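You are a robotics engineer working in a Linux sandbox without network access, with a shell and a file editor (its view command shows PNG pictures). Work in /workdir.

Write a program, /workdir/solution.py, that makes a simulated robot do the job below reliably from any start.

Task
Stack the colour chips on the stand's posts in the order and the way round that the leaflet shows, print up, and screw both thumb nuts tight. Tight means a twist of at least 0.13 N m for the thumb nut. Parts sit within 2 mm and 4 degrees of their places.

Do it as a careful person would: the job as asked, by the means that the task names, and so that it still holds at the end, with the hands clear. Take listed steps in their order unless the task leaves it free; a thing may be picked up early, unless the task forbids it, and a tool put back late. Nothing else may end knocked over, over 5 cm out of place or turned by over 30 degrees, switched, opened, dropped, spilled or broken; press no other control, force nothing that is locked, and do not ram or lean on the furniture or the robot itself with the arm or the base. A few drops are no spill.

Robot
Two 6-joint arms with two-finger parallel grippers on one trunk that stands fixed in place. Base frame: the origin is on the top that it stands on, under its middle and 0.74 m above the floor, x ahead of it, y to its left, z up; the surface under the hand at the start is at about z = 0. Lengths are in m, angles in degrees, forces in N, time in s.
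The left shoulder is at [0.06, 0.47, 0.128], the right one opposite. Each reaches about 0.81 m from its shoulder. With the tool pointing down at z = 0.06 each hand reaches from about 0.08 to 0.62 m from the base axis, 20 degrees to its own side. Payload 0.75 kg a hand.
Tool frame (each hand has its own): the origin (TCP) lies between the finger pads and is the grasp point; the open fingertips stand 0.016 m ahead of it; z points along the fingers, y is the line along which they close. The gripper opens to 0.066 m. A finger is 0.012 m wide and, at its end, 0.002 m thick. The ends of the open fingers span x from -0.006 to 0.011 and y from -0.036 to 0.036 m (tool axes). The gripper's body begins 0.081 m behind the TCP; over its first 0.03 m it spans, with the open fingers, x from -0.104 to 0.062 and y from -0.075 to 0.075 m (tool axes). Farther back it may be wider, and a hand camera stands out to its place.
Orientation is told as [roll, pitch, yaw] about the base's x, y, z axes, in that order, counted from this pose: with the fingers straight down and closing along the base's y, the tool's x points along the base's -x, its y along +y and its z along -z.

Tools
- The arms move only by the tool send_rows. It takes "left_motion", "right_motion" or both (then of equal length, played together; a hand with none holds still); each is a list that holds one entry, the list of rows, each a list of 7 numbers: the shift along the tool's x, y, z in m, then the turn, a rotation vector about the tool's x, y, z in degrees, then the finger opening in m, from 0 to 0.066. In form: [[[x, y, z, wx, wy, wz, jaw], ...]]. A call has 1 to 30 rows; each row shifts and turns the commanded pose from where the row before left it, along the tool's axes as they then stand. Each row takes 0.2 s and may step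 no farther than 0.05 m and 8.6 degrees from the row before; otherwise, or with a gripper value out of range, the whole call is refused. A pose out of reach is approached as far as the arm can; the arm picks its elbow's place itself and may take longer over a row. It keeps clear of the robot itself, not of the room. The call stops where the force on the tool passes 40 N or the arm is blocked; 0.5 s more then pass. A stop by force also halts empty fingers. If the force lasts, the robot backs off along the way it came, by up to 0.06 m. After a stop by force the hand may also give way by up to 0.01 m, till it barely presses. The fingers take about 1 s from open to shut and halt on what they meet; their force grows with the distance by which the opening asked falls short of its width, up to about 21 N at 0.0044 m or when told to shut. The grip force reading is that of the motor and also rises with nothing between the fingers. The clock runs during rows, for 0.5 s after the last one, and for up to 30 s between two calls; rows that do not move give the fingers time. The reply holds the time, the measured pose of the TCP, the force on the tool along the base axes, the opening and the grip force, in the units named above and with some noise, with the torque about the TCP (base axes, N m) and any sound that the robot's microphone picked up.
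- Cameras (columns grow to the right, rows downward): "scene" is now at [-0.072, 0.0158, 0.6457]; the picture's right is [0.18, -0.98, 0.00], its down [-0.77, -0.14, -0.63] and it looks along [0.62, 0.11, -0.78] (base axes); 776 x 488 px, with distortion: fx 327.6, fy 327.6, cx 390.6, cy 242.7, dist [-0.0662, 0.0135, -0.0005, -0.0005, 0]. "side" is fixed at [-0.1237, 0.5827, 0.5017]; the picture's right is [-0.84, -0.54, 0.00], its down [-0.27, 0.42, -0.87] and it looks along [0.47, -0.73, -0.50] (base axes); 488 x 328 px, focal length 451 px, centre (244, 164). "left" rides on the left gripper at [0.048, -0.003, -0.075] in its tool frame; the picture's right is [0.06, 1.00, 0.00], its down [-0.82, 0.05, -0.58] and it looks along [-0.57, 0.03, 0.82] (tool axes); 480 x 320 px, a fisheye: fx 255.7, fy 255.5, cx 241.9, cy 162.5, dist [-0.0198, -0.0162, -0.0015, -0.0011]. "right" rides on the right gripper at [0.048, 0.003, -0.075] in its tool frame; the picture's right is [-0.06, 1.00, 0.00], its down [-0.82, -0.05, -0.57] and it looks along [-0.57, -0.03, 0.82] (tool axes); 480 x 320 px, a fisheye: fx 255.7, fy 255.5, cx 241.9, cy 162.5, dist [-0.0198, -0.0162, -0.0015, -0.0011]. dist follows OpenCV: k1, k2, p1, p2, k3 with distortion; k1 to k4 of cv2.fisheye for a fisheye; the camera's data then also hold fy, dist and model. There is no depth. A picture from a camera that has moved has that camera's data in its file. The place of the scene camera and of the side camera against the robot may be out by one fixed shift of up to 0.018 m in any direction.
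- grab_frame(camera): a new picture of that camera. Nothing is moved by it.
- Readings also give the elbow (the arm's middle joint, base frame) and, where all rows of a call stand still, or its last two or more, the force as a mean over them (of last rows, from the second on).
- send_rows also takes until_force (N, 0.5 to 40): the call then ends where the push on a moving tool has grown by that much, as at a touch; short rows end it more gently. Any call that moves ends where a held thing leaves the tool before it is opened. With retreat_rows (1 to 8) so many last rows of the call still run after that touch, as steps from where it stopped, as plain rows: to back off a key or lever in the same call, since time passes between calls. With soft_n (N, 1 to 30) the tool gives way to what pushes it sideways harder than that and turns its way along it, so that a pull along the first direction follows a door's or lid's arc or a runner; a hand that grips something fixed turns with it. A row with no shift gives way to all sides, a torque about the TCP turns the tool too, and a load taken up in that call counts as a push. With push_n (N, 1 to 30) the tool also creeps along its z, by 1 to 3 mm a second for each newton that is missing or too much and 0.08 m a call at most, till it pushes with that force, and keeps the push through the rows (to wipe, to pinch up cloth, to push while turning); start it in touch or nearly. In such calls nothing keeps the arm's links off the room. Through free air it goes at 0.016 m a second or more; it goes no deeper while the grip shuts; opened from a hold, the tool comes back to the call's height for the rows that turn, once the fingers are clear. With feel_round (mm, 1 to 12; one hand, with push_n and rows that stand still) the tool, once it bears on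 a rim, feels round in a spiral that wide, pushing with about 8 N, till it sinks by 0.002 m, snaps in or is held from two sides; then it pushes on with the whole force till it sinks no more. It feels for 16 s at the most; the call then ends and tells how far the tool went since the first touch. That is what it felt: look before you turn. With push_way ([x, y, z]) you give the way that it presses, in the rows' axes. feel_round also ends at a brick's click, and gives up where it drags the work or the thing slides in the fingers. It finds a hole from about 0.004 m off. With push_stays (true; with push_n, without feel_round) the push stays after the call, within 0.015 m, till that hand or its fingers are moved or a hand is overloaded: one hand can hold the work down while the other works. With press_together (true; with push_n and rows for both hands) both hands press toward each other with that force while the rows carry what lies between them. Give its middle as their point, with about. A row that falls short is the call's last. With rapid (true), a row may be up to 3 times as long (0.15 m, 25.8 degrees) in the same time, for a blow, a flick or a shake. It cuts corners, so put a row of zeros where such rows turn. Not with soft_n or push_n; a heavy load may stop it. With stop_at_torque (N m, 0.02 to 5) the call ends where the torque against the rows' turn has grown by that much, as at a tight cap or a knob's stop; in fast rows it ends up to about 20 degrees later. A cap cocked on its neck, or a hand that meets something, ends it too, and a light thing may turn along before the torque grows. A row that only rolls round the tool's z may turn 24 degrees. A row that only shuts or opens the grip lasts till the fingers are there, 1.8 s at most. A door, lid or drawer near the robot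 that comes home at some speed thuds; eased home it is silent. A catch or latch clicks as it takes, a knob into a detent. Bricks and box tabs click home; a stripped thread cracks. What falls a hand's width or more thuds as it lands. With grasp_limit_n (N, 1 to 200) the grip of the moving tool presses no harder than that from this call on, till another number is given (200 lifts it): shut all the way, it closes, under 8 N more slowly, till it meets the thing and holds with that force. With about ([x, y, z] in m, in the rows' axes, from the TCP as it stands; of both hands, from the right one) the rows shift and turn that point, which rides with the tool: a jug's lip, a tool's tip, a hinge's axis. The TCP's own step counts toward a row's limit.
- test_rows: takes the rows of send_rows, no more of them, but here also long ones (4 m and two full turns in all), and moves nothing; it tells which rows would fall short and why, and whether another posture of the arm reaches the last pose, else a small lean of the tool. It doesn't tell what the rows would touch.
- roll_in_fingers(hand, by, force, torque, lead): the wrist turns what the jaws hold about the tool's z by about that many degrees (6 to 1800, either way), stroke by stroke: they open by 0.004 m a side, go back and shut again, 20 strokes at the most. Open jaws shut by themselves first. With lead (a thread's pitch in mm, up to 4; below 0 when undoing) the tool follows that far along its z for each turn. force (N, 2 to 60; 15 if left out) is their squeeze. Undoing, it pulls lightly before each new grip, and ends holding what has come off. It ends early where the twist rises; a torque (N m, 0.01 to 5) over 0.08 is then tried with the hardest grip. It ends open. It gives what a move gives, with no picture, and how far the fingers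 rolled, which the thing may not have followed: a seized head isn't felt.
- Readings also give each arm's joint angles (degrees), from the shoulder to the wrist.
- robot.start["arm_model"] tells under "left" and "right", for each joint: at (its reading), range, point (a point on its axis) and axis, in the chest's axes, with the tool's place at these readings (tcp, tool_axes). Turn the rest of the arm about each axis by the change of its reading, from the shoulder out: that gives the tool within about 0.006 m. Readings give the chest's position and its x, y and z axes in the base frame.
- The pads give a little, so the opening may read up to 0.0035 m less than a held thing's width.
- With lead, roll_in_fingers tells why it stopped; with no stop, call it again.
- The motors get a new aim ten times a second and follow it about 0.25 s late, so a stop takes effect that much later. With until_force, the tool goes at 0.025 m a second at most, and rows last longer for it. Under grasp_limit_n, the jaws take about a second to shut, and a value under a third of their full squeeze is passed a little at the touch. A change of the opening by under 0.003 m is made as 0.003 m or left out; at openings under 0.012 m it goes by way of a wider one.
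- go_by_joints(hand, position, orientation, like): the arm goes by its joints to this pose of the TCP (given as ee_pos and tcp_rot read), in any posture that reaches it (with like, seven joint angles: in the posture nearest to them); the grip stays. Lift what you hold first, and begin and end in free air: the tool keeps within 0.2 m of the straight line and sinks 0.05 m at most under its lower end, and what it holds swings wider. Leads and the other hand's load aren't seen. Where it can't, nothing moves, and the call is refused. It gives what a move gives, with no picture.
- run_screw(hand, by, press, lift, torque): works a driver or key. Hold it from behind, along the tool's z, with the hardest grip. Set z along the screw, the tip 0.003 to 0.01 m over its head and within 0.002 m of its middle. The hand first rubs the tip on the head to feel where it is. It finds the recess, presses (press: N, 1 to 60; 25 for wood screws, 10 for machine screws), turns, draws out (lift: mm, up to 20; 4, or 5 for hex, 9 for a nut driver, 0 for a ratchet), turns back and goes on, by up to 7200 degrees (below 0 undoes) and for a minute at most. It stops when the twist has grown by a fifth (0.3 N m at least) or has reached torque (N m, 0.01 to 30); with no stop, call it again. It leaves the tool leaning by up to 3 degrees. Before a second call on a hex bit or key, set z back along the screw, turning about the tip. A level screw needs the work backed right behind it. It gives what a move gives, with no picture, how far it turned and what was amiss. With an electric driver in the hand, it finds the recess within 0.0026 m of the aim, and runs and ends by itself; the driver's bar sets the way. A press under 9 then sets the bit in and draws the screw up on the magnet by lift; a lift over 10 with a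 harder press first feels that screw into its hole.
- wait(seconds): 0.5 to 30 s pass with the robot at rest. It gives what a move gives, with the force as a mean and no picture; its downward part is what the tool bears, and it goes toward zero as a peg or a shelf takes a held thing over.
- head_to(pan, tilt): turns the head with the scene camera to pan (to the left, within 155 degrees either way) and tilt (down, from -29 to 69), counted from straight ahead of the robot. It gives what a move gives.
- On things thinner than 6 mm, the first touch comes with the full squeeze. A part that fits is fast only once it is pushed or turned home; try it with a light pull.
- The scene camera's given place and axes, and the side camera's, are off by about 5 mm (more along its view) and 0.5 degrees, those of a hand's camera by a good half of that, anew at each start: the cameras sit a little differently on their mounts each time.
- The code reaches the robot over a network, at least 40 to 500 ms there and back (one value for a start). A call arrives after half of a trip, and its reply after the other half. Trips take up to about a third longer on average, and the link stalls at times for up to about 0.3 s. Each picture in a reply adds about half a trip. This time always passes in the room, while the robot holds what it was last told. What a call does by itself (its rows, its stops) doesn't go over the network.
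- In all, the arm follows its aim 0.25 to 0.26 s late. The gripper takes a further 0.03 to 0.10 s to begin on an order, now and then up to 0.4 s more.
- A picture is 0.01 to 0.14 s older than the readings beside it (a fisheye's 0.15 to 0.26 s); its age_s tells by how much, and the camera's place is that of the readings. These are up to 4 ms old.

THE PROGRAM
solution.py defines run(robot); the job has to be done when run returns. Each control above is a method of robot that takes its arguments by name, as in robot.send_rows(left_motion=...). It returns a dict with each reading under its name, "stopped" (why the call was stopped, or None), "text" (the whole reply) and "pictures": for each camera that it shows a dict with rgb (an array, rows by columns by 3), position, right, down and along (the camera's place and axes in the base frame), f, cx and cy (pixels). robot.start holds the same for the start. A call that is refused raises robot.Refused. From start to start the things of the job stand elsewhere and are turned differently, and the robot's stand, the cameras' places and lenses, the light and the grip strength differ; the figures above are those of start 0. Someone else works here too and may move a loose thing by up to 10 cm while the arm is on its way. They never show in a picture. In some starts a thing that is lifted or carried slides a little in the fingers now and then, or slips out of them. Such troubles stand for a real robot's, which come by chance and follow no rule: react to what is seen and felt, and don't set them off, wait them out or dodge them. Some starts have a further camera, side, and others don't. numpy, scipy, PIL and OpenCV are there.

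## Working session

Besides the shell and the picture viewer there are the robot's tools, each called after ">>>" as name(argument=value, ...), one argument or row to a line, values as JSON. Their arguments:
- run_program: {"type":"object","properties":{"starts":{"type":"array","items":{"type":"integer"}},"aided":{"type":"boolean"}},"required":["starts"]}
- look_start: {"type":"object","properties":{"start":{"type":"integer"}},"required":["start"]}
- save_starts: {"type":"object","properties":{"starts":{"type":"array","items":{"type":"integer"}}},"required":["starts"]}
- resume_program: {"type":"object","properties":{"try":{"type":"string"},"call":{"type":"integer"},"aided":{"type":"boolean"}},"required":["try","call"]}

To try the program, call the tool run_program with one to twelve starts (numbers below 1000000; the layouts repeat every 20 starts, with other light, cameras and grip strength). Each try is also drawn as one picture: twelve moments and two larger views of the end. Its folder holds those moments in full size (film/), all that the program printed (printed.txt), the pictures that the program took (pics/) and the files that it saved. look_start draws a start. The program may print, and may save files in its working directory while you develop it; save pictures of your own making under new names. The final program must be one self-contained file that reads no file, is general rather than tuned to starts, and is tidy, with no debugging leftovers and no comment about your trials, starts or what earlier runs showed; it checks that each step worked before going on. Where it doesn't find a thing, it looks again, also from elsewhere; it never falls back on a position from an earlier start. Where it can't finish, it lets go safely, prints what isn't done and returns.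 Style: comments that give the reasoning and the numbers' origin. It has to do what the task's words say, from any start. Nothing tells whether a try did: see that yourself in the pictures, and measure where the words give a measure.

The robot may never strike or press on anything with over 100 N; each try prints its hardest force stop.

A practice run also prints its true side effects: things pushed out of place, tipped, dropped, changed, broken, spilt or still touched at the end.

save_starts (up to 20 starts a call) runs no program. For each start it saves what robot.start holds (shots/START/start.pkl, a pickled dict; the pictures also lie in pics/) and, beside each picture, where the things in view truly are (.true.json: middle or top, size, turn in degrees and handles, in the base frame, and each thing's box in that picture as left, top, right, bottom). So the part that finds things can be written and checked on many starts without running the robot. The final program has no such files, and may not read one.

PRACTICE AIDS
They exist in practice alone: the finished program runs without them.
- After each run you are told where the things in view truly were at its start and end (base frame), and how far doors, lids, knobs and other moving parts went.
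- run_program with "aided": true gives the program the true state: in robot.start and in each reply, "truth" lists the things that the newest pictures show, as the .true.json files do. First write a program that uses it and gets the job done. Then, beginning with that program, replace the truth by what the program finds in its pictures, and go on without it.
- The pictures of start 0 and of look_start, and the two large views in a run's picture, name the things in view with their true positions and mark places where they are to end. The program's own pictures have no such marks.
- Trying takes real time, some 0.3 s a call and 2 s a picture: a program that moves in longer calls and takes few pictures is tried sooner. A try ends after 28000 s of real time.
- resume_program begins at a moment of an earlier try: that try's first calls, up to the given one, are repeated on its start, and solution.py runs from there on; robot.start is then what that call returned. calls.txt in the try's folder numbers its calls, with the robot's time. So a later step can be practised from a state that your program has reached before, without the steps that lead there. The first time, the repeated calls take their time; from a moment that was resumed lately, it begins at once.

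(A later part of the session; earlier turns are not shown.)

>>> run_program(
  starts=[600,622,643,664,685,711,732,754,775,797,818,839],
)

```text
start 600: the program ran to its end; ended at 1982 s after 857 calls; force stops 0; side effects: none; picture: runs/017_start600/film.png
truly, at the start (base frame, m): black chip middle [0.408, 0.131, 0.018], turned -90.0 degrees; brown chip middle [0.28, -0.167, 0.018], turned -90.0 degrees; red chip middle [0.408, -0.315, 0.018], turned -90.0 degrees; orange chip middle [0.28, 0.057, 0.018], turned -90.0 degrees; yellow chip middle [0.28, -0.315, 0.018], turned -90.0 degrees; green chip middle [0.408, 0.205, 0.018], turned -90.0 degrees; teal chip middle [0.28, 0.131, 0.018], turned -90.0 degrees; blue chip middle [0.408, -0.167, 0.018], turned -90.0 degrees; purple chip middle [0.28, -0.241, 0.018], turned -90.0 degrees; pink chip middle [0.28, 0.205, 0.018], turned -90.0 degrees; cover chip middle [0.408, 0.057, 0.018], turned -90.0 degrees; thumb nut middle [0.156, -0.011, 0.007], turned -42.0 degrees; thumb nut middle [0.133, -0.103, 0.007], turned -28.0 degrees; chip stand middle [0.332, -0.055, 0.041], turned -90.0 degrees; kit board middle [0.345, -0.055, 0.008], turned -90.0 degrees; colour chip leaflet middle [0.6, -0.079, 0.133], turned -90.0 degrees
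truly, at the end (base frame, m): black chip middle [0.333, -0.057, 0.032], turned -87.0 degrees; brown chip middle [0.333, -0.057, 0.035], turned -89.0 degrees; red chip middle [0.333, -0.057, 0.038], turned -88.0 degrees; orange chip middle [0.334, -0.056, 0.041], turned -88.0 degrees; yellow chip middle [0.333, -0.056, 0.044], turned -88.0 degrees; green chip middle [0.333, -0.057, 0.048], turned -88.0 degrees; teal chip middle [0.334, -0.057, 0.051], turned -88.0 degrees; blue chip middle [0.334, -0.057, 0.054], turned -88.0 degrees; purple chip middle [0.333, -0.057, 0.057], turned -88.0 degrees; pink chip middle [0.334, -0.056, 0.06], turned -88.0 degrees; cover chip middle [0.333, -0.057, 0.063], turned -88.0 degrees; thumb nut middle [0.156, -0.011, 0.007], turned -42.0 degrees; thumb nut middle [0.302, -0.058, 0.072], turned -34.0 degrees; teal t-shirt middle [0.447, 0.468, 0.044], its own corners (two of the hem, then the upper outer ends) [[0.353, 0.46, 0.004], [0.457, 0.487, 0.002], [0.366, 0.339, 0.012], [0.378, 0.528, 0.001]], the middle of its top edge [0.557, 0.436, 0.004], 12% lying open; chip stand middle [0.329, -0.057, 0.041], turned -88.0 degrees; kit board middle [0.345, -0.055, 0.008], turned -90.0 degrees

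start 622: the program ran to its end; ended at 1076 s after 513 calls; force stops 0; side effects: none; picture: runs/017_start622/film.png
truly, at the start (base frame, m): black chip middle [0.408, 0.081, 0.018], turned -90.0 degrees; brown chip middle [0.28, -0.217, 0.018], turned -90.0 degrees; red chip middle [0.408, -0.365, 0.018], turned -90.0 degrees; orange chip middle [0.28, 0.007, 0.018], turned -90.0 degrees; yellow chip middle [0.28, -0.365, 0.018], turned -90.0 degrees; green chip middle [0.408, 0.155, 0.018], turned -90.0 degrees; teal chip middle [0.28, 0.081, 0.018], turned -90.0 degrees; blue chip middle [0.408, -0.217, 0.018], turned -90.0 degrees; purple chip middle [0.28, -0.291, 0.018], turned -90.0 degrees; pink chip middle [0.28, 0.155, 0.018], turned -90.0 degrees; cover chip middle [0.408, 0.007, 0.018], turned -90.0 degrees; thumb nut middle [0.154, -0.076, 0.007], turned 104.0 degrees; thumb nut middle [0.15, -0.14, 0.007], turned 59.0 degrees; chip stand middle [0.332, -0.105, 0.041], turned -90.0 degrees; kit board middle [0.345, -0.105, 0.008], turned -90.0 degrees; colour chip leaflet middle [0.609, -0.094, 0.133], turned -92.0 degrees
truly, at the end (base frame, m): black chip middle [0.336, -0.108, 0.032], turned -94.0 degrees; brown chip middle [0.336, -0.108, 0.035], turned -94.0 degrees; red chip middle [0.337, -0.108, 0.038], turned -94.0 degrees; orange chip middle [0.336, -0.108, 0.041], turned -94.0 degrees; yellow chip middle [0.336, -0.108, 0.044], turned -94.0 degrees; green chip middle [0.336, -0.109, 0.047], turned -94.0 degrees; teal chip middle [0.336, -0.109, 0.051], turned -94.0 degrees; blue chip middle [0.336, -0.109, 0.054], turned -94.0 degrees; purple chip middle [0.336, -0.108, 0.057], turned -94.0 degrees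; pink chip middle [0.336, -0.108, 0.06], turned -94.0 degrees; cover chip middle [0.336, -0.109, 0.063], turned -94.0 degrees; thumb nut middle [0.373, -0.111, 0.072], turned 92.0 degrees; thumb nut middle [0.305, -0.106, 0.072], turned 42.0 degrees; teal t-shirt middle [0.447, 0.418, 0.044], its own corners (two of the hem, then the upper outer ends) [[0.353, 0.409, 0.004], [0.457, 0.437, 0.002], [0.366, 0.289, 0.012], [0.378, 0.477, 0.001]], the middle of its top edge [0.557, 0.385, 0.004], 12% lying open; chip stand middle [0.332, -0.108, 0.041], turned -94.0 degrees; kit board middle [0.345, -0.104, 0.008], turned -90.0 degrees

start 643: the program ran to its end; ended at 1148 s after 525 calls; force stops 0; side effects: none; picture: runs/017_start643/film.png
truly, at the start (base frame, m): black chip middle [0.408, 0.131, 0.018], turned -90.0 degrees; brown chip middle [0.28, -0.167, 0.018], turned -90.0 degrees; red chip middle [0.408, -0.315, 0.018], turned -90.0 degrees; orange chip middle [0.28, 0.057, 0.018], turned -90.0 degrees; yellow chip middle [0.28, -0.315, 0.018], turned -90.0 degrees; green chip middle [0.408, 0.205, 0.018], turned -90.0 degrees; teal chip middle [0.28, 0.131, 0.018], turned -90.0 degrees; blue chip middle [0.408, -0.167, 0.018], turned -90.0 degrees; purple chip middle [0.28, -0.241, 0.018], turned -90.0 degrees; pink chip middle [0.28, 0.205, 0.018], turned -90.0 degrees; cover chip middle [0.408, 0.057, 0.018], turned -90.0 degrees; thumb nut middle [0.144, -0.054, 0.007], turned -68.0 degrees; thumb nut middle [0.14, -0.109, 0.007], turned -94.0 degrees; chip stand middle [0.332, -0.055, 0.041], turned -90.0 degrees; kit board middle [0.345, -0.055, 0.008], turned -90.0 degrees; colour chip leaflet middle [0.618, -0.033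, 0.133], turned -90.0 degrees
truly, at the end (base frame, m): black chip middle [0.337, -0.055, 0.032], turned -92.0 degrees; brown chip middle [0.336, -0.056, 0.035], turned -92.0 degrees; red chip middle [0.336, -0.055, 0.038], turned -92.0 degrees; orange chip middle [0.337, -0.056, 0.041], turned -92.0 degrees; yellow chip middle [0.337, -0.055, 0.044], turned -92.0 degrees; green chip middle [0.336, -0.056, 0.047], turned -92.0 degrees; teal chip middle [0.336, -0.055, 0.051], turned -92.0 degrees; blue chip middle [0.336, -0.056, 0.054], turned -92.0 degrees; purple chip middle [0.336, -0.056, 0.057], turned -92.0 degrees; pink chip middle [0.336, -0.055, 0.06], turned -92.0 degrees; cover chip middle [0.336, -0.056, 0.063], turned -92.0 degrees; thumb nut middle [0.373, -0.057, 0.072], turned -72.0 degrees; thumb nut middle [0.305, -0.054, 0.072], turned -106.0 degrees; teal t-shirt middle [0.447, 0.468, 0.044], its own corners (two of the hem, then the upper outer ends) [[0.353, 0.46, 0.004], [0.457, 0.487, 0.002], [0.366, 0.339, 0.012], [0.378, 0.528, 0.001]], the middle of its top edge [0.557, 0.436, 0.004], 12% lying open; chip stand middle [0.332, -0.055, 0.041], turned -92.0 degrees

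start 664: the program ran to its end; ended at 1439 s after 735 calls; force stops 0; side effects: none; picture: runs/017_start664/film.png
truly, at the start (base frame, m): black chip middle [0.408, 0.131, 0.018], turned -90.0 degrees; brown chip middle [0.28, -0.167, 0.018], turned -90.0 degrees; red chip middle [0.408, -0.315, 0.018], turned -90.0 degrees; orange chip middle [0.28, 0.057, 0.018], turned -90.0 degrees; yellow chip middle [0.28, -0.315, 0.018], turned -90.0 degrees; green chip middle [0.408, 0.205, 0.018], turned -90.0 degrees; teal chip middle [0.28, 0.131, 0.018], turned -90.0 degrees; blue chip middle [0.408, -0.167, 0.018], turned -90.0 degrees; purple chip middle [0.28, -0.241, 0.018], turned -90.0 degrees; pink chip middle [0.28, 0.205, 0.018], turned -90.0 degrees; cover chip middle [0.408, 0.057, 0.018], turned -90.0 degrees; thumb nut middle [0.101, -0.1, 0.007], turned -142.0 degrees; thumb nut middle [0.195, -0.267, 0.01], turned -107.0 degrees; chip stand middle [0.332, -0.055, 0.041], turned -90.0 degrees; kit board middle [0.345, -0.055, 0.008], turned -90.0 degrees; teal t-shirt middle [0.447, 0.468, 0.044], its own corners (two of the hem, then the upper outer ends) [[0.353, 0.459, 0.004], [0.457, 0.487, 0.002], [0.366, 0.339, 0.012], [0.378, 0.527, 0.001]], the middle of its top edge [0.557, 0.435, 0.004], 12% lying open
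truly, at the end (base frame, m): black chip middle [0.334, -0.054, 0.032], turned -94.0 degrees; brown chip middle [0.334, -0.054, 0.035], turned -94.0 degrees; red chip middle [0.334, -0.054, 0.038], turned -94.0 degrees; orange chip middle [0.335, -0.054, 0.041], turned -94.0 degrees; yellow chip middle [0.334, -0.054, 0.044], turned -93.0 degrees; green chip middle [0.334, -0.054, 0.047], turned -94.0 degrees; teal chip middle [0.333, -0.053, 0.051], turned -94.0 degrees; blue chip middle [0.334, -0.054, 0.054], turned -93.0 degrees; purple chip middle [0.335, -0.054, 0.057], turned -94.0 degrees; pink chip middle [0.335, -0.054, 0.06], turned -94.0 degrees; cover chip middle [0.335, -0.054, 0.063], turned -93.0 degrees; thumb nut middle [0.371, -0.056, 0.072], turned -144.0 degrees; thumb nut middle [0.303, -0.052, 0.072], turned -126.0 degrees; teal t-shirt middle [0.447, 0.468, 0.044], its own corners (two of the hem, then the upper outer ends) [[0.353, 0.459, 0.004], [0.457, 0.487, 0.002], [0.366, 0.339, 0.012], [0.378, 0.527, 0.001]], the middle of its top edge [0.557, 0.435, 0.004], 12% lying open; chip stand middle [0.33, -0.054, 0.041], turned -94.0 degrees; kit board middle [0.346, -0.054, 0.008], turned -90.0 degrees

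start 685: the program ran to its end; ended at 927 s after 489 calls; force stops 0; side effects: none; picture: runs/017_start685/film.png
truly, at the start (base frame, m): black chip middle [0.408, 0.031, 0.018], turned -90.0 degrees; brown chip middle [0.28, -0.267, 0.018], turned -90.0 degrees; red chip middle [0.408, -0.415, 0.018], turned -90.0 degrees; orange chip middle [0.28, -0.043, 0.018], turned -90.0 degrees; yellow chip middle [0.28, -0.415, 0.018], turned -90.0 degrees; green chip middle [0.408, 0.105, 0.018], turned -90.0 degrees; teal chip middle [0.28, 0.031, 0.018], turned -90.0 degrees; blue chip middle [0.408, -0.267, 0.018], turned -90.0 degrees; purple chip middle [0.28, -0.341, 0.018], turned -90.0 degrees; pink chip middle [0.28, 0.105, 0.018], turned -90.0 degrees; cover chip middle [0.408, -0.043, 0.018], turned -90.0 degrees; thumb nut middle [0.107, -0.272, 0.007], turned -32.0 degrees; thumb nut middle [0.133, -0.106, 0.007], turned 28.0 degrees; chip stand middle [0.332, -0.155, 0.041], turned -90.0 degrees; kit board middle [0.345, -0.155, 0.008], turned -90.0 degrees; colour chip leaflet middle [0.611, -0.148, 0.133], turned -91.0 degrees
truly, at the end (base frame, m): black chip middle [0.334, -0.154, 0.032], turned -92.0 degrees; brown chip middle [0.333, -0.154, 0.035], turned -92.0 degrees; red chip middle [0.334, -0.154, 0.038], turned -92.0 degrees; orange chip middle [0.334, -0.155, 0.041], turned -92.0 degrees; yellow chip middle [0.334, -0.155, 0.044], turned -92.0 degrees; green chip middle [0.334, -0.154, 0.047], turned -92.0 degrees; teal chip middle [0.334, -0.155, 0.051], turned -93.0 degrees; blue chip middle [0.334, -0.154, 0.054], turned -92.0 degrees; purple chip middle [0.334, -0.155, 0.057], turned -92.0 degrees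; pink chip middle [0.334, -0.155, 0.06], turned -92.0 degrees; cover chip middle [0.334, -0.155, 0.063], turned -92.0 degrees; thumb nut middle [0.303, -0.154, 0.072], turned -35.0 degrees; thumb nut middle [0.371, -0.156, 0.072], turned 16.0 degrees; teal t-shirt middle [0.447, 0.368, 0.044], its own corners (two of the hem, then the upper outer ends) [[0.353, 0.359, 0.004], [0.457, 0.387, 0.002], [0.366, 0.239, 0.012], [0.378, 0.427, 0.001]], the middle of its top edge [0.557, 0.335, 0.004], 12% lying open; chip stand middle [0.33, -0.155, 0.041], turned -92.0 degrees; kit board middle [0.345, -0.154, 0.008], turned -90.0 degrees

start 711: the program ran to its end; ended at 957 s after 507 calls; force stops 0; side effects: none; picture: runs/017_start711/film.png
truly, at the start (base frame, m): black chip middle [0.408, 0.031, 0.018], turned -90.0 degrees; brown chip middle [0.28, -0.267, 0.018], turned -90.0 degrees; red chip middle [0.408, -0.415, 0.018], turned -90.0 degrees; orange chip middle [0.28, -0.043, 0.018], turned -90.0 degrees; yellow chip middle [0.28, -0.415, 0.018], turned -90.0 degrees; green chip middle [0.408, 0.105, 0.018], turned -90.0 degrees; teal chip middle [0.28, 0.031, 0.018], turned -90.0 degrees; blue chip middle [0.408, -0.267, 0.018], turned -90.0 degrees; purple chip middle [0.28, -0.341, 0.018], turned -90.0 degrees; pink chip middle [0.28, 0.105, 0.018], turned -90.0 degrees; cover chip middle [0.408, -0.043, 0.018], turned -90.0 degrees; thumb nut middle [0.159, -0.198, 0.007], turned 160.0 degrees; thumb nut middle [0.092, -0.21, 0.007], turned 21.0 degrees; chip stand middle [0.332, -0.155, 0.041], turned -90.0 degrees; kit board middle [0.345, -0.155, 0.008], turned -90.0 degrees; colour chip leaflet middle [0.614, -0.156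, 0.133], turned -91.0 degrees
truly, at the end (base frame, m): black chip middle [0.333, -0.16, 0.032], turned -94.0 degrees; brown chip middle [0.333, -0.16, 0.035], turned -94.0 degrees; red chip middle [0.334, -0.161, 0.038], turned -94.0 degrees; orange chip middle [0.333, -0.161, 0.041], turned -94.0 degrees; yellow chip middle [0.333, -0.16, 0.044], turned -94.0 degrees; green chip middle [0.333, -0.16, 0.047], turned -94.0 degrees; teal chip middle [0.333, -0.16, 0.051], turned -94.0 degrees; blue chip middle [0.333, -0.16, 0.054], turned -94.0 degrees; purple chip middle [0.334, -0.16, 0.057], turned -94.0 degrees; pink chip middle [0.334, -0.16, 0.06], turned -94.0 degrees; cover chip middle [0.334, -0.16, 0.063], turned -94.0 degrees; thumb nut middle [0.37, -0.163, 0.072], turned 151.0 degrees; thumb nut middle [0.303, -0.159, 0.072], turned -1.0 degrees; teal t-shirt middle [0.447, 0.368, 0.044], its own corners (two of the hem, then the upper outer ends) [[0.353, 0.359, 0.004], [0.457, 0.387, 0.002], [0.366, 0.239, 0.012], [0.378, 0.427, 0.001]], the middle of its top edge [0.557, 0.335, 0.004], 12% lying open; chip stand middle [0.33, -0.16, 0.041], turned -94.0 degrees; kit board middle [0.345, -0.154, 0.008], turned -90.0 degrees

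start 732: the program ran to its end; ended at 1108 s after 522 calls; force stops 0; side effects: none; picture: runs/017_start732/film.png
truly, at the start (base frame, m): black chip middle [0.408, 0.031, 0.018], turned -90.0 degrees; brown chip middle [0.28, -0.267, 0.018], turned -90.0 degrees; red chip middle [0.408, -0.415, 0.018], turned -90.0 degrees; orange chip middle [0.28, -0.043, 0.018], turned -90.0 degrees; yellow chip middle [0.28, -0.415, 0.018], turned -90.0 degrees; green chip middle [0.408, 0.105, 0.018], turned -90.0 degrees; teal chip middle [0.28, 0.031, 0.018], turned -90.0 degrees; blue chip middle [0.408, -0.267, 0.018], turned -90.0 degrees; purple chip middle [0.28, -0.341, 0.018], turned -90.0 degrees; pink chip middle [0.28, 0.105, 0.018], turned -90.0 degrees; cover chip middle [0.408, -0.043, 0.018], turned -90.0 degrees; thumb nut middle [0.12, -0.132, 0.007], turned -122.0 degrees; thumb nut middle [0.174, -0.139, 0.007], turned 133.0 degrees; chip stand middle [0.332, -0.155, 0.041], turned -90.0 degrees; kit board middle [0.345, -0.155, 0.008], turned -90.0 degrees; colour chip leaflet middle [0.613, -0.15, 0.133], turned -91.0 degrees
truly, at the end (base frame, m): black chip middle [0.328, -0.154, 0.032], turned -92.0 degrees; brown chip middle [0.329, -0.154, 0.035], turned -92.0 degrees; red chip middle [0.328, -0.155, 0.038], turned -92.0 degrees; orange chip middle [0.328, -0.155, 0.041], turned -92.0 degrees; yellow chip middle [0.328, -0.155, 0.044], turned -92.0 degrees; green chip middle [0.328, -0.154, 0.047], turned -93.0 degrees; teal chip middle [0.329, -0.154, 0.051], turned -92.0 degrees; blue chip middle [0.329, -0.154, 0.054], turned -93.0 degrees; purple chip middle [0.329, -0.154, 0.057], turned -93.0 degrees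; pink chip middle [0.328, -0.154, 0.06], turned -93.0 degrees; cover chip middle [0.328, -0.155, 0.063], turned -92.0 degrees; thumb nut middle [0.297, -0.153, 0.072], turned -127.0 degrees; thumb nut middle [0.365, -0.156, 0.072], turned 123.0 degrees; teal t-shirt middle [0.447, 0.368, 0.044], its own corners (two of the hem, then the upper outer ends) [[0.353, 0.359, 0.004], [0.457, 0.387, 0.002], [0.366, 0.239, 0.012], [0.378, 0.427, 0.001]], the middle of its top edge [0.557, 0.335, 0.004], 12% lying open; chip stand middle [0.324, -0.154, 0.041], turned -92.0 degrees; kit board middle [0.345, -0.154, 0.008], turned -90.0 degrees

start 754: the program ran to its end; ended at 972 s after 515 calls; force stops 0; side effects: none; picture: runs/017_start754/film.png
truly, at the start (base frame, m): black chip middle [0.408, 0.031, 0.018], turned -90.0 degrees; brown chip middle [0.28, -0.267, 0.018], turned -90.0 degrees; red chip middle [0.408, -0.415, 0.018], turned -90.0 degrees; orange chip middle [0.28, -0.043, 0.018], turned -90.0 degrees; yellow chip middle [0.28, -0.415, 0.018], turned -90.0 degrees; green chip middle [0.408, 0.105, 0.018], turned -90.0 degrees; teal chip middle [0.28, 0.031, 0.018], turned -90.0 degrees; blue chip middle [0.408, -0.267, 0.018], turned -90.0 degrees; purple chip middle [0.28, -0.341, 0.018], turned -90.0 degrees; pink chip middle [0.28, 0.105, 0.018], turned -90.0 degrees; cover chip middle [0.408, -0.043, 0.018], turned -90.0 degrees; thumb nut middle [0.122, -0.165, 0.007], turned 72.0 degrees; thumb nut middle [0.157, -0.091, 0.007], turned 82.0 degrees; chip stand middle [0.332, -0.155, 0.041], turned -90.0 degrees; kit board middle [0.345, -0.155, 0.008], turned -90.0 degrees; teal t-shirt middle [0.447, 0.368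, 0.044], its own corners (two of the hem, then the upper outer ends) [[0.353, 0.36, 0.004], [0.457, 0.387, 0.002], [0.366, 0.239, 0.012], [0.378, 0.428, 0.001]], the middle of its top edge [0.557, 0.336, 0.004], 12% lying open
truly, at the end (base frame, m): black chip middle [0.338, -0.156, 0.032], turned -90.0 degrees; brown chip middle [0.338, -0.154, 0.035], turned -90.0 degrees; red chip middle [0.338, -0.156, 0.038], turned -90.0 degrees; orange chip middle [0.338, -0.155, 0.041], turned -90.0 degrees; yellow chip middle [0.338, -0.154, 0.044], turned -90.0 degrees; green chip middle [0.337, -0.156, 0.047], turned -90.0 degrees; teal chip middle [0.337, -0.156, 0.051], turned -90.0 degrees; blue chip middle [0.338, -0.154, 0.054], turned -90.0 degrees; purple chip middle [0.338, -0.156, 0.057], turned -90.0 degrees; pink chip middle [0.337, -0.154, 0.06], turned -90.0 degrees; cover chip middle [0.338, -0.156, 0.063], turned -90.0 degrees; thumb nut middle [0.306, -0.155, 0.072], turned 68.0 degrees; thumb nut middle [0.374, -0.155, 0.072], turned 69.0 degrees; teal t-shirt middle [0.447, 0.368, 0.044], its own corners (two of the hem, then the upper outer ends) [[0.353, 0.36, 0.004], [0.457, 0.387, 0.002], [0.366, 0.239, 0.012], [0.378, 0.428, 0.001]], the middle of its top edge [0.557, 0.336, 0.004], 12% lying open; chip stand middle [0.333, -0.155, 0.041], turned -90.0 degrees; kit board middle [0.345, -0.154, 0.008], turned -90.0 degrees

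start 775: the program ran to its end; ended at 1089 s after 508 calls; force stops 0; side effects: none; picture: runs/017_start775/film.png
truly, at the start (base frame, m): black chip middle [0.408, 0.031, 0.018], turned -90.0 degrees; brown chip middle [0.28, -0.267, 0.018], turned -90.0 degrees; red chip middle [0.408, -0.415, 0.018], turned -90.0 degrees; orange chip middle [0.28, -0.043, 0.018], turned -90.0 degrees; yellow chip middle [0.28, -0.415, 0.018], turned -90.0 degrees; green chip middle [0.408, 0.105, 0.018], turned -90.0 degrees; teal chip middle [0.28, 0.031, 0.018], turned -90.0 degrees; blue chip middle [0.408, -0.267, 0.018], turned -90.0 degrees; purple chip middle [0.28, -0.341, 0.018], turned -90.0 degrees; pink chip middle [0.28, 0.105, 0.018], turned -90.0 degrees; cover chip middle [0.408, -0.043, 0.018], turned -90.0 degrees; thumb nut middle [0.123, -0.156, 0.007], turned 179.0 degrees; thumb nut middle [0.195, -0.249, 0.01], turned 17.0 degrees; chip stand middle [0.332, -0.155, 0.041], turned -90.0 degrees; kit board middle [0.345, -0.155, 0.008], turned -90.0 degrees; colour chip leaflet middle [0.619, -0.074, 0.133], turned -89.0 degrees
truly, at the end (base frame, m): black chip middle [0.332, -0.158, 0.032], turned -91.0 degrees; brown chip middle [0.332, -0.158, 0.035], turned -91.0 degrees; red chip middle [0.333, -0.157, 0.038], turned -91.0 degrees; orange chip middle [0.333, -0.157, 0.041], turned -91.0 degrees; yellow chip middle [0.333, -0.157, 0.044], turned -91.0 degrees; green chip middle [0.332, -0.158, 0.047], turned -91.0 degrees; teal chip middle [0.332, -0.158, 0.051], turned -92.0 degrees; blue chip middle [0.332, -0.158, 0.054], turned -92.0 degrees; purple chip middle [0.333, -0.158, 0.057], turned -91.0 degrees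; pink chip middle [0.332, -0.158, 0.06], turned -91.0 degrees; cover chip middle [0.332, -0.159, 0.063], turned -91.0 degrees; thumb nut middle [0.302, -0.157, 0.072], turned 173.0 degrees; thumb nut middle [0.37, -0.159, 0.072], turned 15.0 degrees; teal t-shirt middle [0.447, 0.368, 0.044], its own corners (two of the hem, then the upper outer ends) [[0.353, 0.359, 0.004], [0.457, 0.387, 0.002], [0.366, 0.239, 0.012], [0.378, 0.427, 0.001]], the middle of its top edge [0.557, 0.335, 0.004], 12% lying open; chip stand middle [0.329, -0.158, 0.041], turned -91.0 degrees; kit board middle [0.345, -0.154, 0.008], turned -90.0 degrees

start 797: the program ran to its end; ended at 969 s after 515 calls; force stops 0; side effects: none; picture: runs/017_start797/film.png
truly, at the start (base frame, m): black chip middle [0.408, 0.131, 0.018], turned -90.0 degrees; brown chip middle [0.28, -0.167, 0.018], turned -90.0 degrees; red chip middle [0.408, -0.315, 0.018], turned -90.0 degrees; orange chip middle [0.28, 0.057, 0.018], turned -90.0 degrees; yellow chip middle [0.28, -0.315, 0.018], turned -90.0 degrees; green chip middle [0.408, 0.205, 0.018], turned -90.0 degrees; teal chip middle [0.28, 0.131, 0.018], turned -90.0 degrees; blue chip middle [0.408, -0.167, 0.018], turned -90.0 degrees; purple chip middle [0.28, -0.241, 0.018], turned -90.0 degrees; pink chip middle [0.28, 0.205, 0.018], turned -90.0 degrees; cover chip middle [0.408, 0.057, 0.018], turned -90.0 degrees; thumb nut middle [0.206, -0.047, 0.015], turned -61.0 degrees; thumb nut middle [0.093, -0.152, 0.007], turned 111.0 degrees; chip stand middle [0.332, -0.055, 0.041], turned -90.0 degrees; kit board middle [0.345, -0.055, 0.008], turned -90.0 degrees; teal t-shirt middle [0.447, 0.468, 0.044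], its own corners (two of the hem, then the upper outer ends) [[0.353, 0.46, 0.004], [0.457, 0.487, 0.002], [0.366, 0.339, 0.012], [0.378, 0.528, 0.001]], the middle of its top edge [0.557, 0.436, 0.004], 12% lying open
truly, at the end (base frame, m): black chip middle [0.335, -0.061, 0.032], turned -96.0 degrees; brown chip middle [0.335, -0.061, 0.035], turned -96.0 degrees; red chip middle [0.336, -0.06, 0.038], turned -96.0 degrees; orange chip middle [0.336, -0.06, 0.041], turned -96.0 degrees; yellow chip middle [0.336, -0.061, 0.044], turned -96.0 degrees; green chip middle [0.335, -0.06, 0.047], turned -96.0 degrees; teal chip middle [0.335, -0.061, 0.051], turned -96.0 degrees; blue chip middle [0.336, -0.061, 0.054], turned -96.0 degrees; purple chip middle [0.337, -0.061, 0.057], turned -96.0 degrees; pink chip middle [0.336, -0.061, 0.06], turned -96.0 degrees; cover chip middle [0.336, -0.061, 0.063], turned -96.0 degrees; thumb nut middle [0.373, -0.064, 0.072], turned -92.0 degrees; thumb nut middle [0.305, -0.057, 0.072], turned 92.0 degrees; teal t-shirt middle [0.447, 0.468, 0.044], its own corners (two of the hem, then the upper outer ends) [[0.353, 0.46, 0.004], [0.457, 0.487, 0.002], [0.366, 0.339, 0.012], [0.378, 0.528, 0.001]], the middle of its top edge [0.557, 0.436, 0.004], 12% lying open; chip stand middle [0.332, -0.06, 0.041], turned -96.0 degrees

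start 818: the program ran to its end; ended at 1081 s after 549 calls; force stops 0; side effects: none; picture: runs/017_start818/film.png
truly, at the start (base frame, m): black chip middle [0.408, 0.131, 0.018], turned -90.0 degrees; brown chip middle [0.28, -0.167, 0.018], turned -90.0 degrees; red chip middle [0.408, -0.315, 0.018], turned -90.0 degrees; orange chip middle [0.28, 0.057, 0.018], turned -90.0 degrees; yellow chip middle [0.28, -0.315, 0.018], turned -90.0 degrees; green chip middle [0.408, 0.205, 0.018], turned -90.0 degrees; teal chip middle [0.28, 0.131, 0.018], turned -90.0 degrees; blue chip middle [0.408, -0.167, 0.018], turned -90.0 degrees; purple chip middle [0.28, -0.241, 0.018], turned -90.0 degrees; pink chip middle [0.28, 0.205, 0.018], turned -90.0 degrees; cover chip middle [0.408, 0.057, 0.018], turned -90.0 degrees; thumb nut middle [0.195, 0.005, 0.01], turned 27.0 degrees; thumb nut middle [0.138, -0.199, 0.007], turned 43.0 degrees; chip stand middle [0.332, -0.055, 0.041], turned -90.0 degrees; kit board middle [0.345, -0.055, 0.008], turned -90.0 degrees; colour chip leaflet middle [0.612, -0.031, 0.133], turned -91.0 degrees
truly, at the end (base frame, m): black chip middle [0.335, -0.055, 0.032], turned -90.0 degrees; brown chip middle [0.336, -0.054, 0.035], turned -91.0 degrees; red chip middle [0.336, -0.054, 0.038], turned -90.0 degrees; orange chip middle [0.335, -0.055, 0.041], turned -90.0 degrees; yellow chip middle [0.336, -0.055, 0.044], turned -90.0 degrees; green chip middle [0.336, -0.055, 0.047], turned -90.0 degrees; teal chip middle [0.336, -0.054, 0.051], turned -90.0 degrees; blue chip middle [0.335, -0.054, 0.054], turned -91.0 degrees; purple chip middle [0.336, -0.054, 0.057], turned -90.0 degrees;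 pink chip middle [0.335, -0.055, 0.06], turned -91.0 degrees; cover chip middle [0.335, -0.054, 0.063], turned -91.0 degrees; thumb nut middle [0.372, -0.055, 0.072], turned 16.0 degrees; thumb nut middle [0.304, -0.054, 0.072], turned 37.0 degrees; teal t-shirt middle [0.447, 0.468, 0.044], its own corners (two of the hem, then the upper outer ends) [[0.353, 0.459, 0.004], [0.457, 0.487, 0.002], [0.366, 0.339, 0.012], [0.378, 0.527, 0.001]], the middle of its top edge [0.557, 0.435, 0.004], 12% lying open; chip stand middle [0.331, -0.054, 0.041], turned -91.0 degrees

start 839: the program ran to its end; ended at 958 s after 505 calls; force stops 0; side effects: none; picture: runs/017_start839/film.png
truly, at the start (base frame, m): black chip middle [0.408, 0.031, 0.018], turned -90.0 degrees; brown chip middle [0.28, -0.267, 0.018], turned -90.0 degrees; red chip middle [0.408, -0.415, 0.018], turned -90.0 degrees; orange chip middle [0.28, -0.043, 0.018], turned -90.0 degrees; yellow chip middle [0.28, -0.415, 0.018], turned -90.0 degrees; green chip middle [0.408, 0.105, 0.018], turned -90.0 degrees; teal chip middle [0.28, 0.031, 0.018], turned -90.0 degrees; blue chip middle [0.408, -0.267, 0.018], turned -90.0 degrees; purple chip middle [0.28, -0.341, 0.018], turned -90.0 degrees; pink chip middle [0.28, 0.105, 0.018], turned -90.0 degrees; cover chip middle [0.408, -0.043, 0.018], turned -90.0 degrees; thumb nut middle [0.207, -0.216, 0.015], turned -109.0 degrees; thumb nut middle [0.148, -0.201, 0.007], turned 78.0 degrees; chip stand middle [0.332, -0.155, 0.041], turned -90.0 degrees; kit board middle [0.345, -0.155, 0.008], turned -90.0 degrees; teal t-shirt middle [0.447, 0.368, 0.044], its own corners (two of the hem, then the upper outer ends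) [[0.353, 0.359, 0.004], [0.457, 0.387, 0.002], [0.366, 0.239, 0.012], [0.378, 0.427, 0.001]], the middle of its top edge [0.557, 0.335, 0.004], 12% lying open
truly, at the end (base frame, m): black chip middle [0.336, -0.156, 0.032], turned -92.0 degrees; brown chip middle [0.336, -0.156, 0.035], turned -93.0 degrees; red chip middle [0.337, -0.156, 0.038], turned -92.0 degrees; orange chip middle [0.337, -0.156, 0.041], turned -92.0 degrees; yellow chip middle [0.337, -0.156, 0.044], turned -92.0 degrees; green chip middle [0.336, -0.157, 0.047], turned -93.0 degrees; teal chip middle [0.336, -0.157, 0.051], turned -93.0 degrees; blue chip middle [0.336, -0.156, 0.054], turned -92.0 degrees; purple chip middle [0.337, -0.157, 0.057], turned -92.0 degrees; pink chip middle [0.336, -0.157, 0.06], turned -92.0 degrees; cover chip middle [0.336, -0.157, 0.063], turned -92.0 degrees; thumb nut middle [0.373, -0.158, 0.072], turned -113.0 degrees; thumb nut middle [0.305, -0.155, 0.072], turned 69.0 degrees; teal t-shirt middle [0.447, 0.368, 0.044], its own corners (two of the hem, then the upper outer ends) [[0.353, 0.359, 0.004], [0.457, 0.387, 0.002], [0.366, 0.239, 0.012], [0.378, 0.427, 0.001]], the middle of its top edge [0.557, 0.335, 0.004], 12% lying open; chip stand middle [0.332, -0.157, 0.041], turned -92.0 degrees; kit board middle [0.345, -0.154, 0.008], turned -90.0 degrees
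```

```bash
cd /workdir; cp -r src src_017; cat tr.sh lg.sh; ./tr.sh 17 | cut -c1-200
```

```text
#!/bin/bash
for d in runs/$(printf %03d $1)_*; do echo "== ${d##*start}"; awk '$1~/^[0-9]+$/{c=$1} /Trying|Giving|While|Not done|Traceback|Error|SOUND/{print "  ",c,substr($0,1,120)}' $d/printed.txt; done
#!/bin/bash
# lg.sh RUN:START from to [grep]  compact trace between call numbers
d=$(ls -d runs/$(printf %03d ${1%%:*})_start${1##*:})
grep -v '^$' $d/printed.txt | awk -v a=$2 -v b=$3 '{if($1~/^[0-9]+$/)c=$1; if(c>=a&&c<=b)print}' | grep -E "${4:-.}" | sed 's/ res \[.*//; s/  */ /g; s/\[ /[/g; s/ \]/]/g; s/ True//; s/ d \[[^]]*\]//' | cut -c1-170
== 600
   279 Trying again: the pink is no longer where it was
   466 Trying again: the nut is no longer where it was
   524 Trying again: can't find a thumb nut
   579 Trying again: can't find a thumb nut
   634 Trying again: can't find a thumb nut
   691 Trying again: can't find a thumb nut
   746 Trying again: can't find a thumb nut
   801 Trying again: can't find a thumb nut
   856 Giving up: can't find a thumb nut
   856 Not done: nut 2 is not tight
== 622
   294 Trying again: the stand is no longer where it was
== 643
== 664
   497 Trying again: the nut is no longer where it was
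   509 Trying again: the nut is no longer where it was
   605 Trying again: can't get the fingers round the nut
== 685
== 711
== 732
   42 Trying again: the black is no longer where it was
   419 Trying again: the stand is no longer where it was
== 754
== 775
   23 Trying again: the black is no longer where it was
== 797
== 818
== 839
```

```bash
cd /workdir; ./lg.sh 17:600 445 530
```

```text
 445 1082 roll 2 0 0.025 T 0.215 Mz 0.23 q 95.8 [-41.6 -2.4 85.5]
 445 1082 tight turned 23
 446 1084 grip 0.04 0.0401 tool [-41.6 -2.4 85.5 -0.5 0.1 -34.1]
 447 1085 FASTEN 1
 447 1085 FIND_NUT right
 447 1085 SCENE_VIEWS
 452 1095 look r False 0.00 tool [235. -317. 110.8 0.9 1.1 0.]
 452 1095 nut [244.3 -204.6 12. 0. 0. 0.] [(0.3, 7.0, 0), (3.3, 9.7, 35), (3.6, 9.7, 35), (3.6, 9.7, 35)]
 454 1098 look r 0.88 tool [186.6 -196.9 110.6 -0.1 1.1 -1.]
 456 1101 look r 0.89 tool [187.1 -304.2 109.9 0.5 0.7 -0.4]
 456 1101 nut [194.3 -192.8 12. 0. 0. 0.] [(0.3, 7.0, 0), (3.3, 9.7, 35), (3.6, 9.7, 35), (3.6, 9.7, 35)]
 458 1106 look r 0.94 tool [-111.4 -28. 114. -0.4 -0. 50.4] stand [-13. -0.9 0.1] 0.76
 460 1110 look r 0.90 tool [-109.8 115.2 114.9 -0.7 0.2 -50.] stand [-13. -0.9 0.1] 0.00
 462 1115 look r 0.84 tool [-194. 43.6 113.3 -0.4 -0.4 0.3] stand [-13. -0.9 0.1] 0.67
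 462 1115 nut [-189. 45.6 7. 0. 0. 0.] [(1.1, 7.0, 0), (2.4, 9.7, 35), (3.0, 9.7, 35), (3.0, 9.7, 35)]
 462 1115 TAKE right nut [2.4 0. 11.5 0. 180. 0.]
 464 1117 look r 0.94 tool [-185.8 42.4 115.3 -0.6 0.1 -0.] stand [-13. -0.9 0.1] 1.00
 466 1123 look r 0.45 tool [-176.7 27.8 17.9 -0.4 -10.8 -10.1] stand [-13. -0.9 0.1] 0.17
Trying again: the nut is no longer where it was
 467 1127 FASTEN 1
 467 1127 FIND_NUT right
 467 1127 SCENE_VIEWS
 470 1132 nut [237.1 -136.9 12. 0. 0. 0.] [(1.1, 7.0, 0), (2.4, 9.7, 35), (3.0, 9.7, 35), (3.0, 9.7, 35)]
 472 1137 look r 0.69 tool [-111.6 -41. 144.1 10.9 4.7 62.4] stand [-13. -0.9 0.1] 0.00
 474 1141 look r 0.57 tool [-196.1 41.8 115. -0.5 -0.1 -0.1] stand [-13. -0.9 0.1] 0.30
 476 1146 look r 0.59 tool [-80.5 50.6 115.3 -0.6 0.5 99.9] stand [-13. -0.9 0.1] 0.09
 478 1151 look r 0.54 tool [-196. -64.5 114.5 0.8 0.1 -0.] stand [-13. -0.9 0.1] 0.16
 478 1151 nut [-190.1 43.6 12. 0. 0. 0.] [(1.1, 7.0, 0), (2.4, 9.7, 35), (3.0, 9.7, 35), (3.0, 9.7, 35)]
 481 1157 nut [239.2 -135. 12. 0. 0. 0.] [(1.1, 7.0, 0), (2.4, 9.7, 35), (3.0, 9.7, 35), (3.0, 9.7, 35)]
 483 1162 look r 0.71 tool [-109.9 -34.3 115. -0.5 0.3 50.4] stand [-13. -0.9 0.1] 0.00
 485 1165 look r 0.58 tool [-196.2 43.6 114.4 -0.4 0.2 -0.1] stand [-13. -0.9 0.1] 0.19
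 487 1170 look r 0.61 tool [-80.3 53.4 114.9 -0.8 0.6 99.6] stand [-13. -0.9 0.1] 0.10
 489 1175 look r 0.52 tool [-198.1 -62.9 115.6 0.9 0.2 -0.1] stand [-13. -0.9 0.1] 0.05
 489 1175 nut [-190.3 43.7 12. 0. 0. 0.] [(1.1, 7.0, 0), (2.4, 9.7, 35), (3.0, 9.7, 35), (3.0, 9.7, 35)]
 492 1181 nut [238.5 -140.6 12. 0. 0. 0.] [(1.1, 7.0, 0), (2.4, 9.7, 35), (3.0, 9.7, 35), (3.0, 9.7, 35)]
 494 1186 look r 0.72 tool [-108.1 -31.3 114.8 -0.6 0.5 50.1] stand [-13. -0.9 0.1] 0.05
 496 1189 look r 0.57 tool [-198.2 42. 114.2 -0.4 0.1 -0.2] stand [-13. -0.9 0.1] 0.12
 498 1194 look r 0.59 tool [-80.2 52.6 114.6 -0.7 0.7 100.] stand [-13. -0.9 0.1] 0.08
 500 1199 look r 0.54 tool [-195.7 -63.9 116. 0.4 0.2 0.1] stand [-13. -0.9 0.1] 0.12
 500 1199 nut [-190.1 43.6 12. 0. 0. 0.] [(1.1, 7.0, 0), (2.4, 9.7, 35), (3.0, 9.7, 35), (3.0, 9.7, 35)]
 505 1210 look r False 0.00 tool [225.8 -245.2 118.5 0.8 0.7 0.5]
 505 1210 nut [234. -136.1 12. 0. 0. 0.] [(1.1, 7.0, 0), (2.4, 9.7, 35), (3.0, 9.7, 35), (3.0, 9.7, 35)]
 507 1214 look r 0.71 tool [-111.6 -31.8 115.3 -0.5 0.2 50.3] stand [-13. -0.9 0.1] 0.00
 509 1218 look r 0.60 tool [-198.8 43.3 114.7 -0.4 0.1 -0.] stand [-13. -0.9 0.1] 0.17
 511 1223 look r 0.60 tool [-79.8 54.8 115. -0.5 0.5 99.9] stand [-13. -0.9 0.1] 0.12
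 513 1228 look r 0.68 tool [-195.1 -67.3 115.4 0.5 0.1 -0.2] stand [-13. -0.9 0.1] 0.07
 513 1228 nut [-189.9 43.6 12. 0. 0. 0.] [(1.1, 7.0, 0), (2.4, 9.7, 35), (3.0, 9.7, 35), (3.0, 9.7, 35)]
 518 1239 look r 0.71 tool [-111.6 -31.8 114.7 -0.4 0.3 50.4] stand [-13. -0.9 0.1] 0.05
 520 1242 look r 0.59 tool [-198.5 44.2 114.2 -0.4 0.1 0.1] stand [-13. -0.9 0.1] 0.23
 522 1247 look r 0.60 tool [-79.6 52.7 115.1 -0.4 0.9 99.8] stand [-13. -0.9 0.1] 0.10
 524 1252 look r 0.57 tool [-196.8 -65.8 114.8 0.4 0. 0.2] stand [-13. -0.9 0.1] 0.15
 524 1252 nut [-190.2 43.8 12. 0. 0. 0.] [(1.1, 7.0, 0), (2.4, 9.7, 35), (3.0, 9.7, 35), (3.0, 9.7, 35)]
Trying again: can't find a thumb nut
 524 1252 FASTEN 1
 524 1252 FIND_NUT right
 524 1252 SCENE_VIEWS
 529 1263 look r 0.72 tool [-108.6 -31.7 112.2 -0.4 0.1 50.2] stand [-13. -0.9 0.1] 0.00
```

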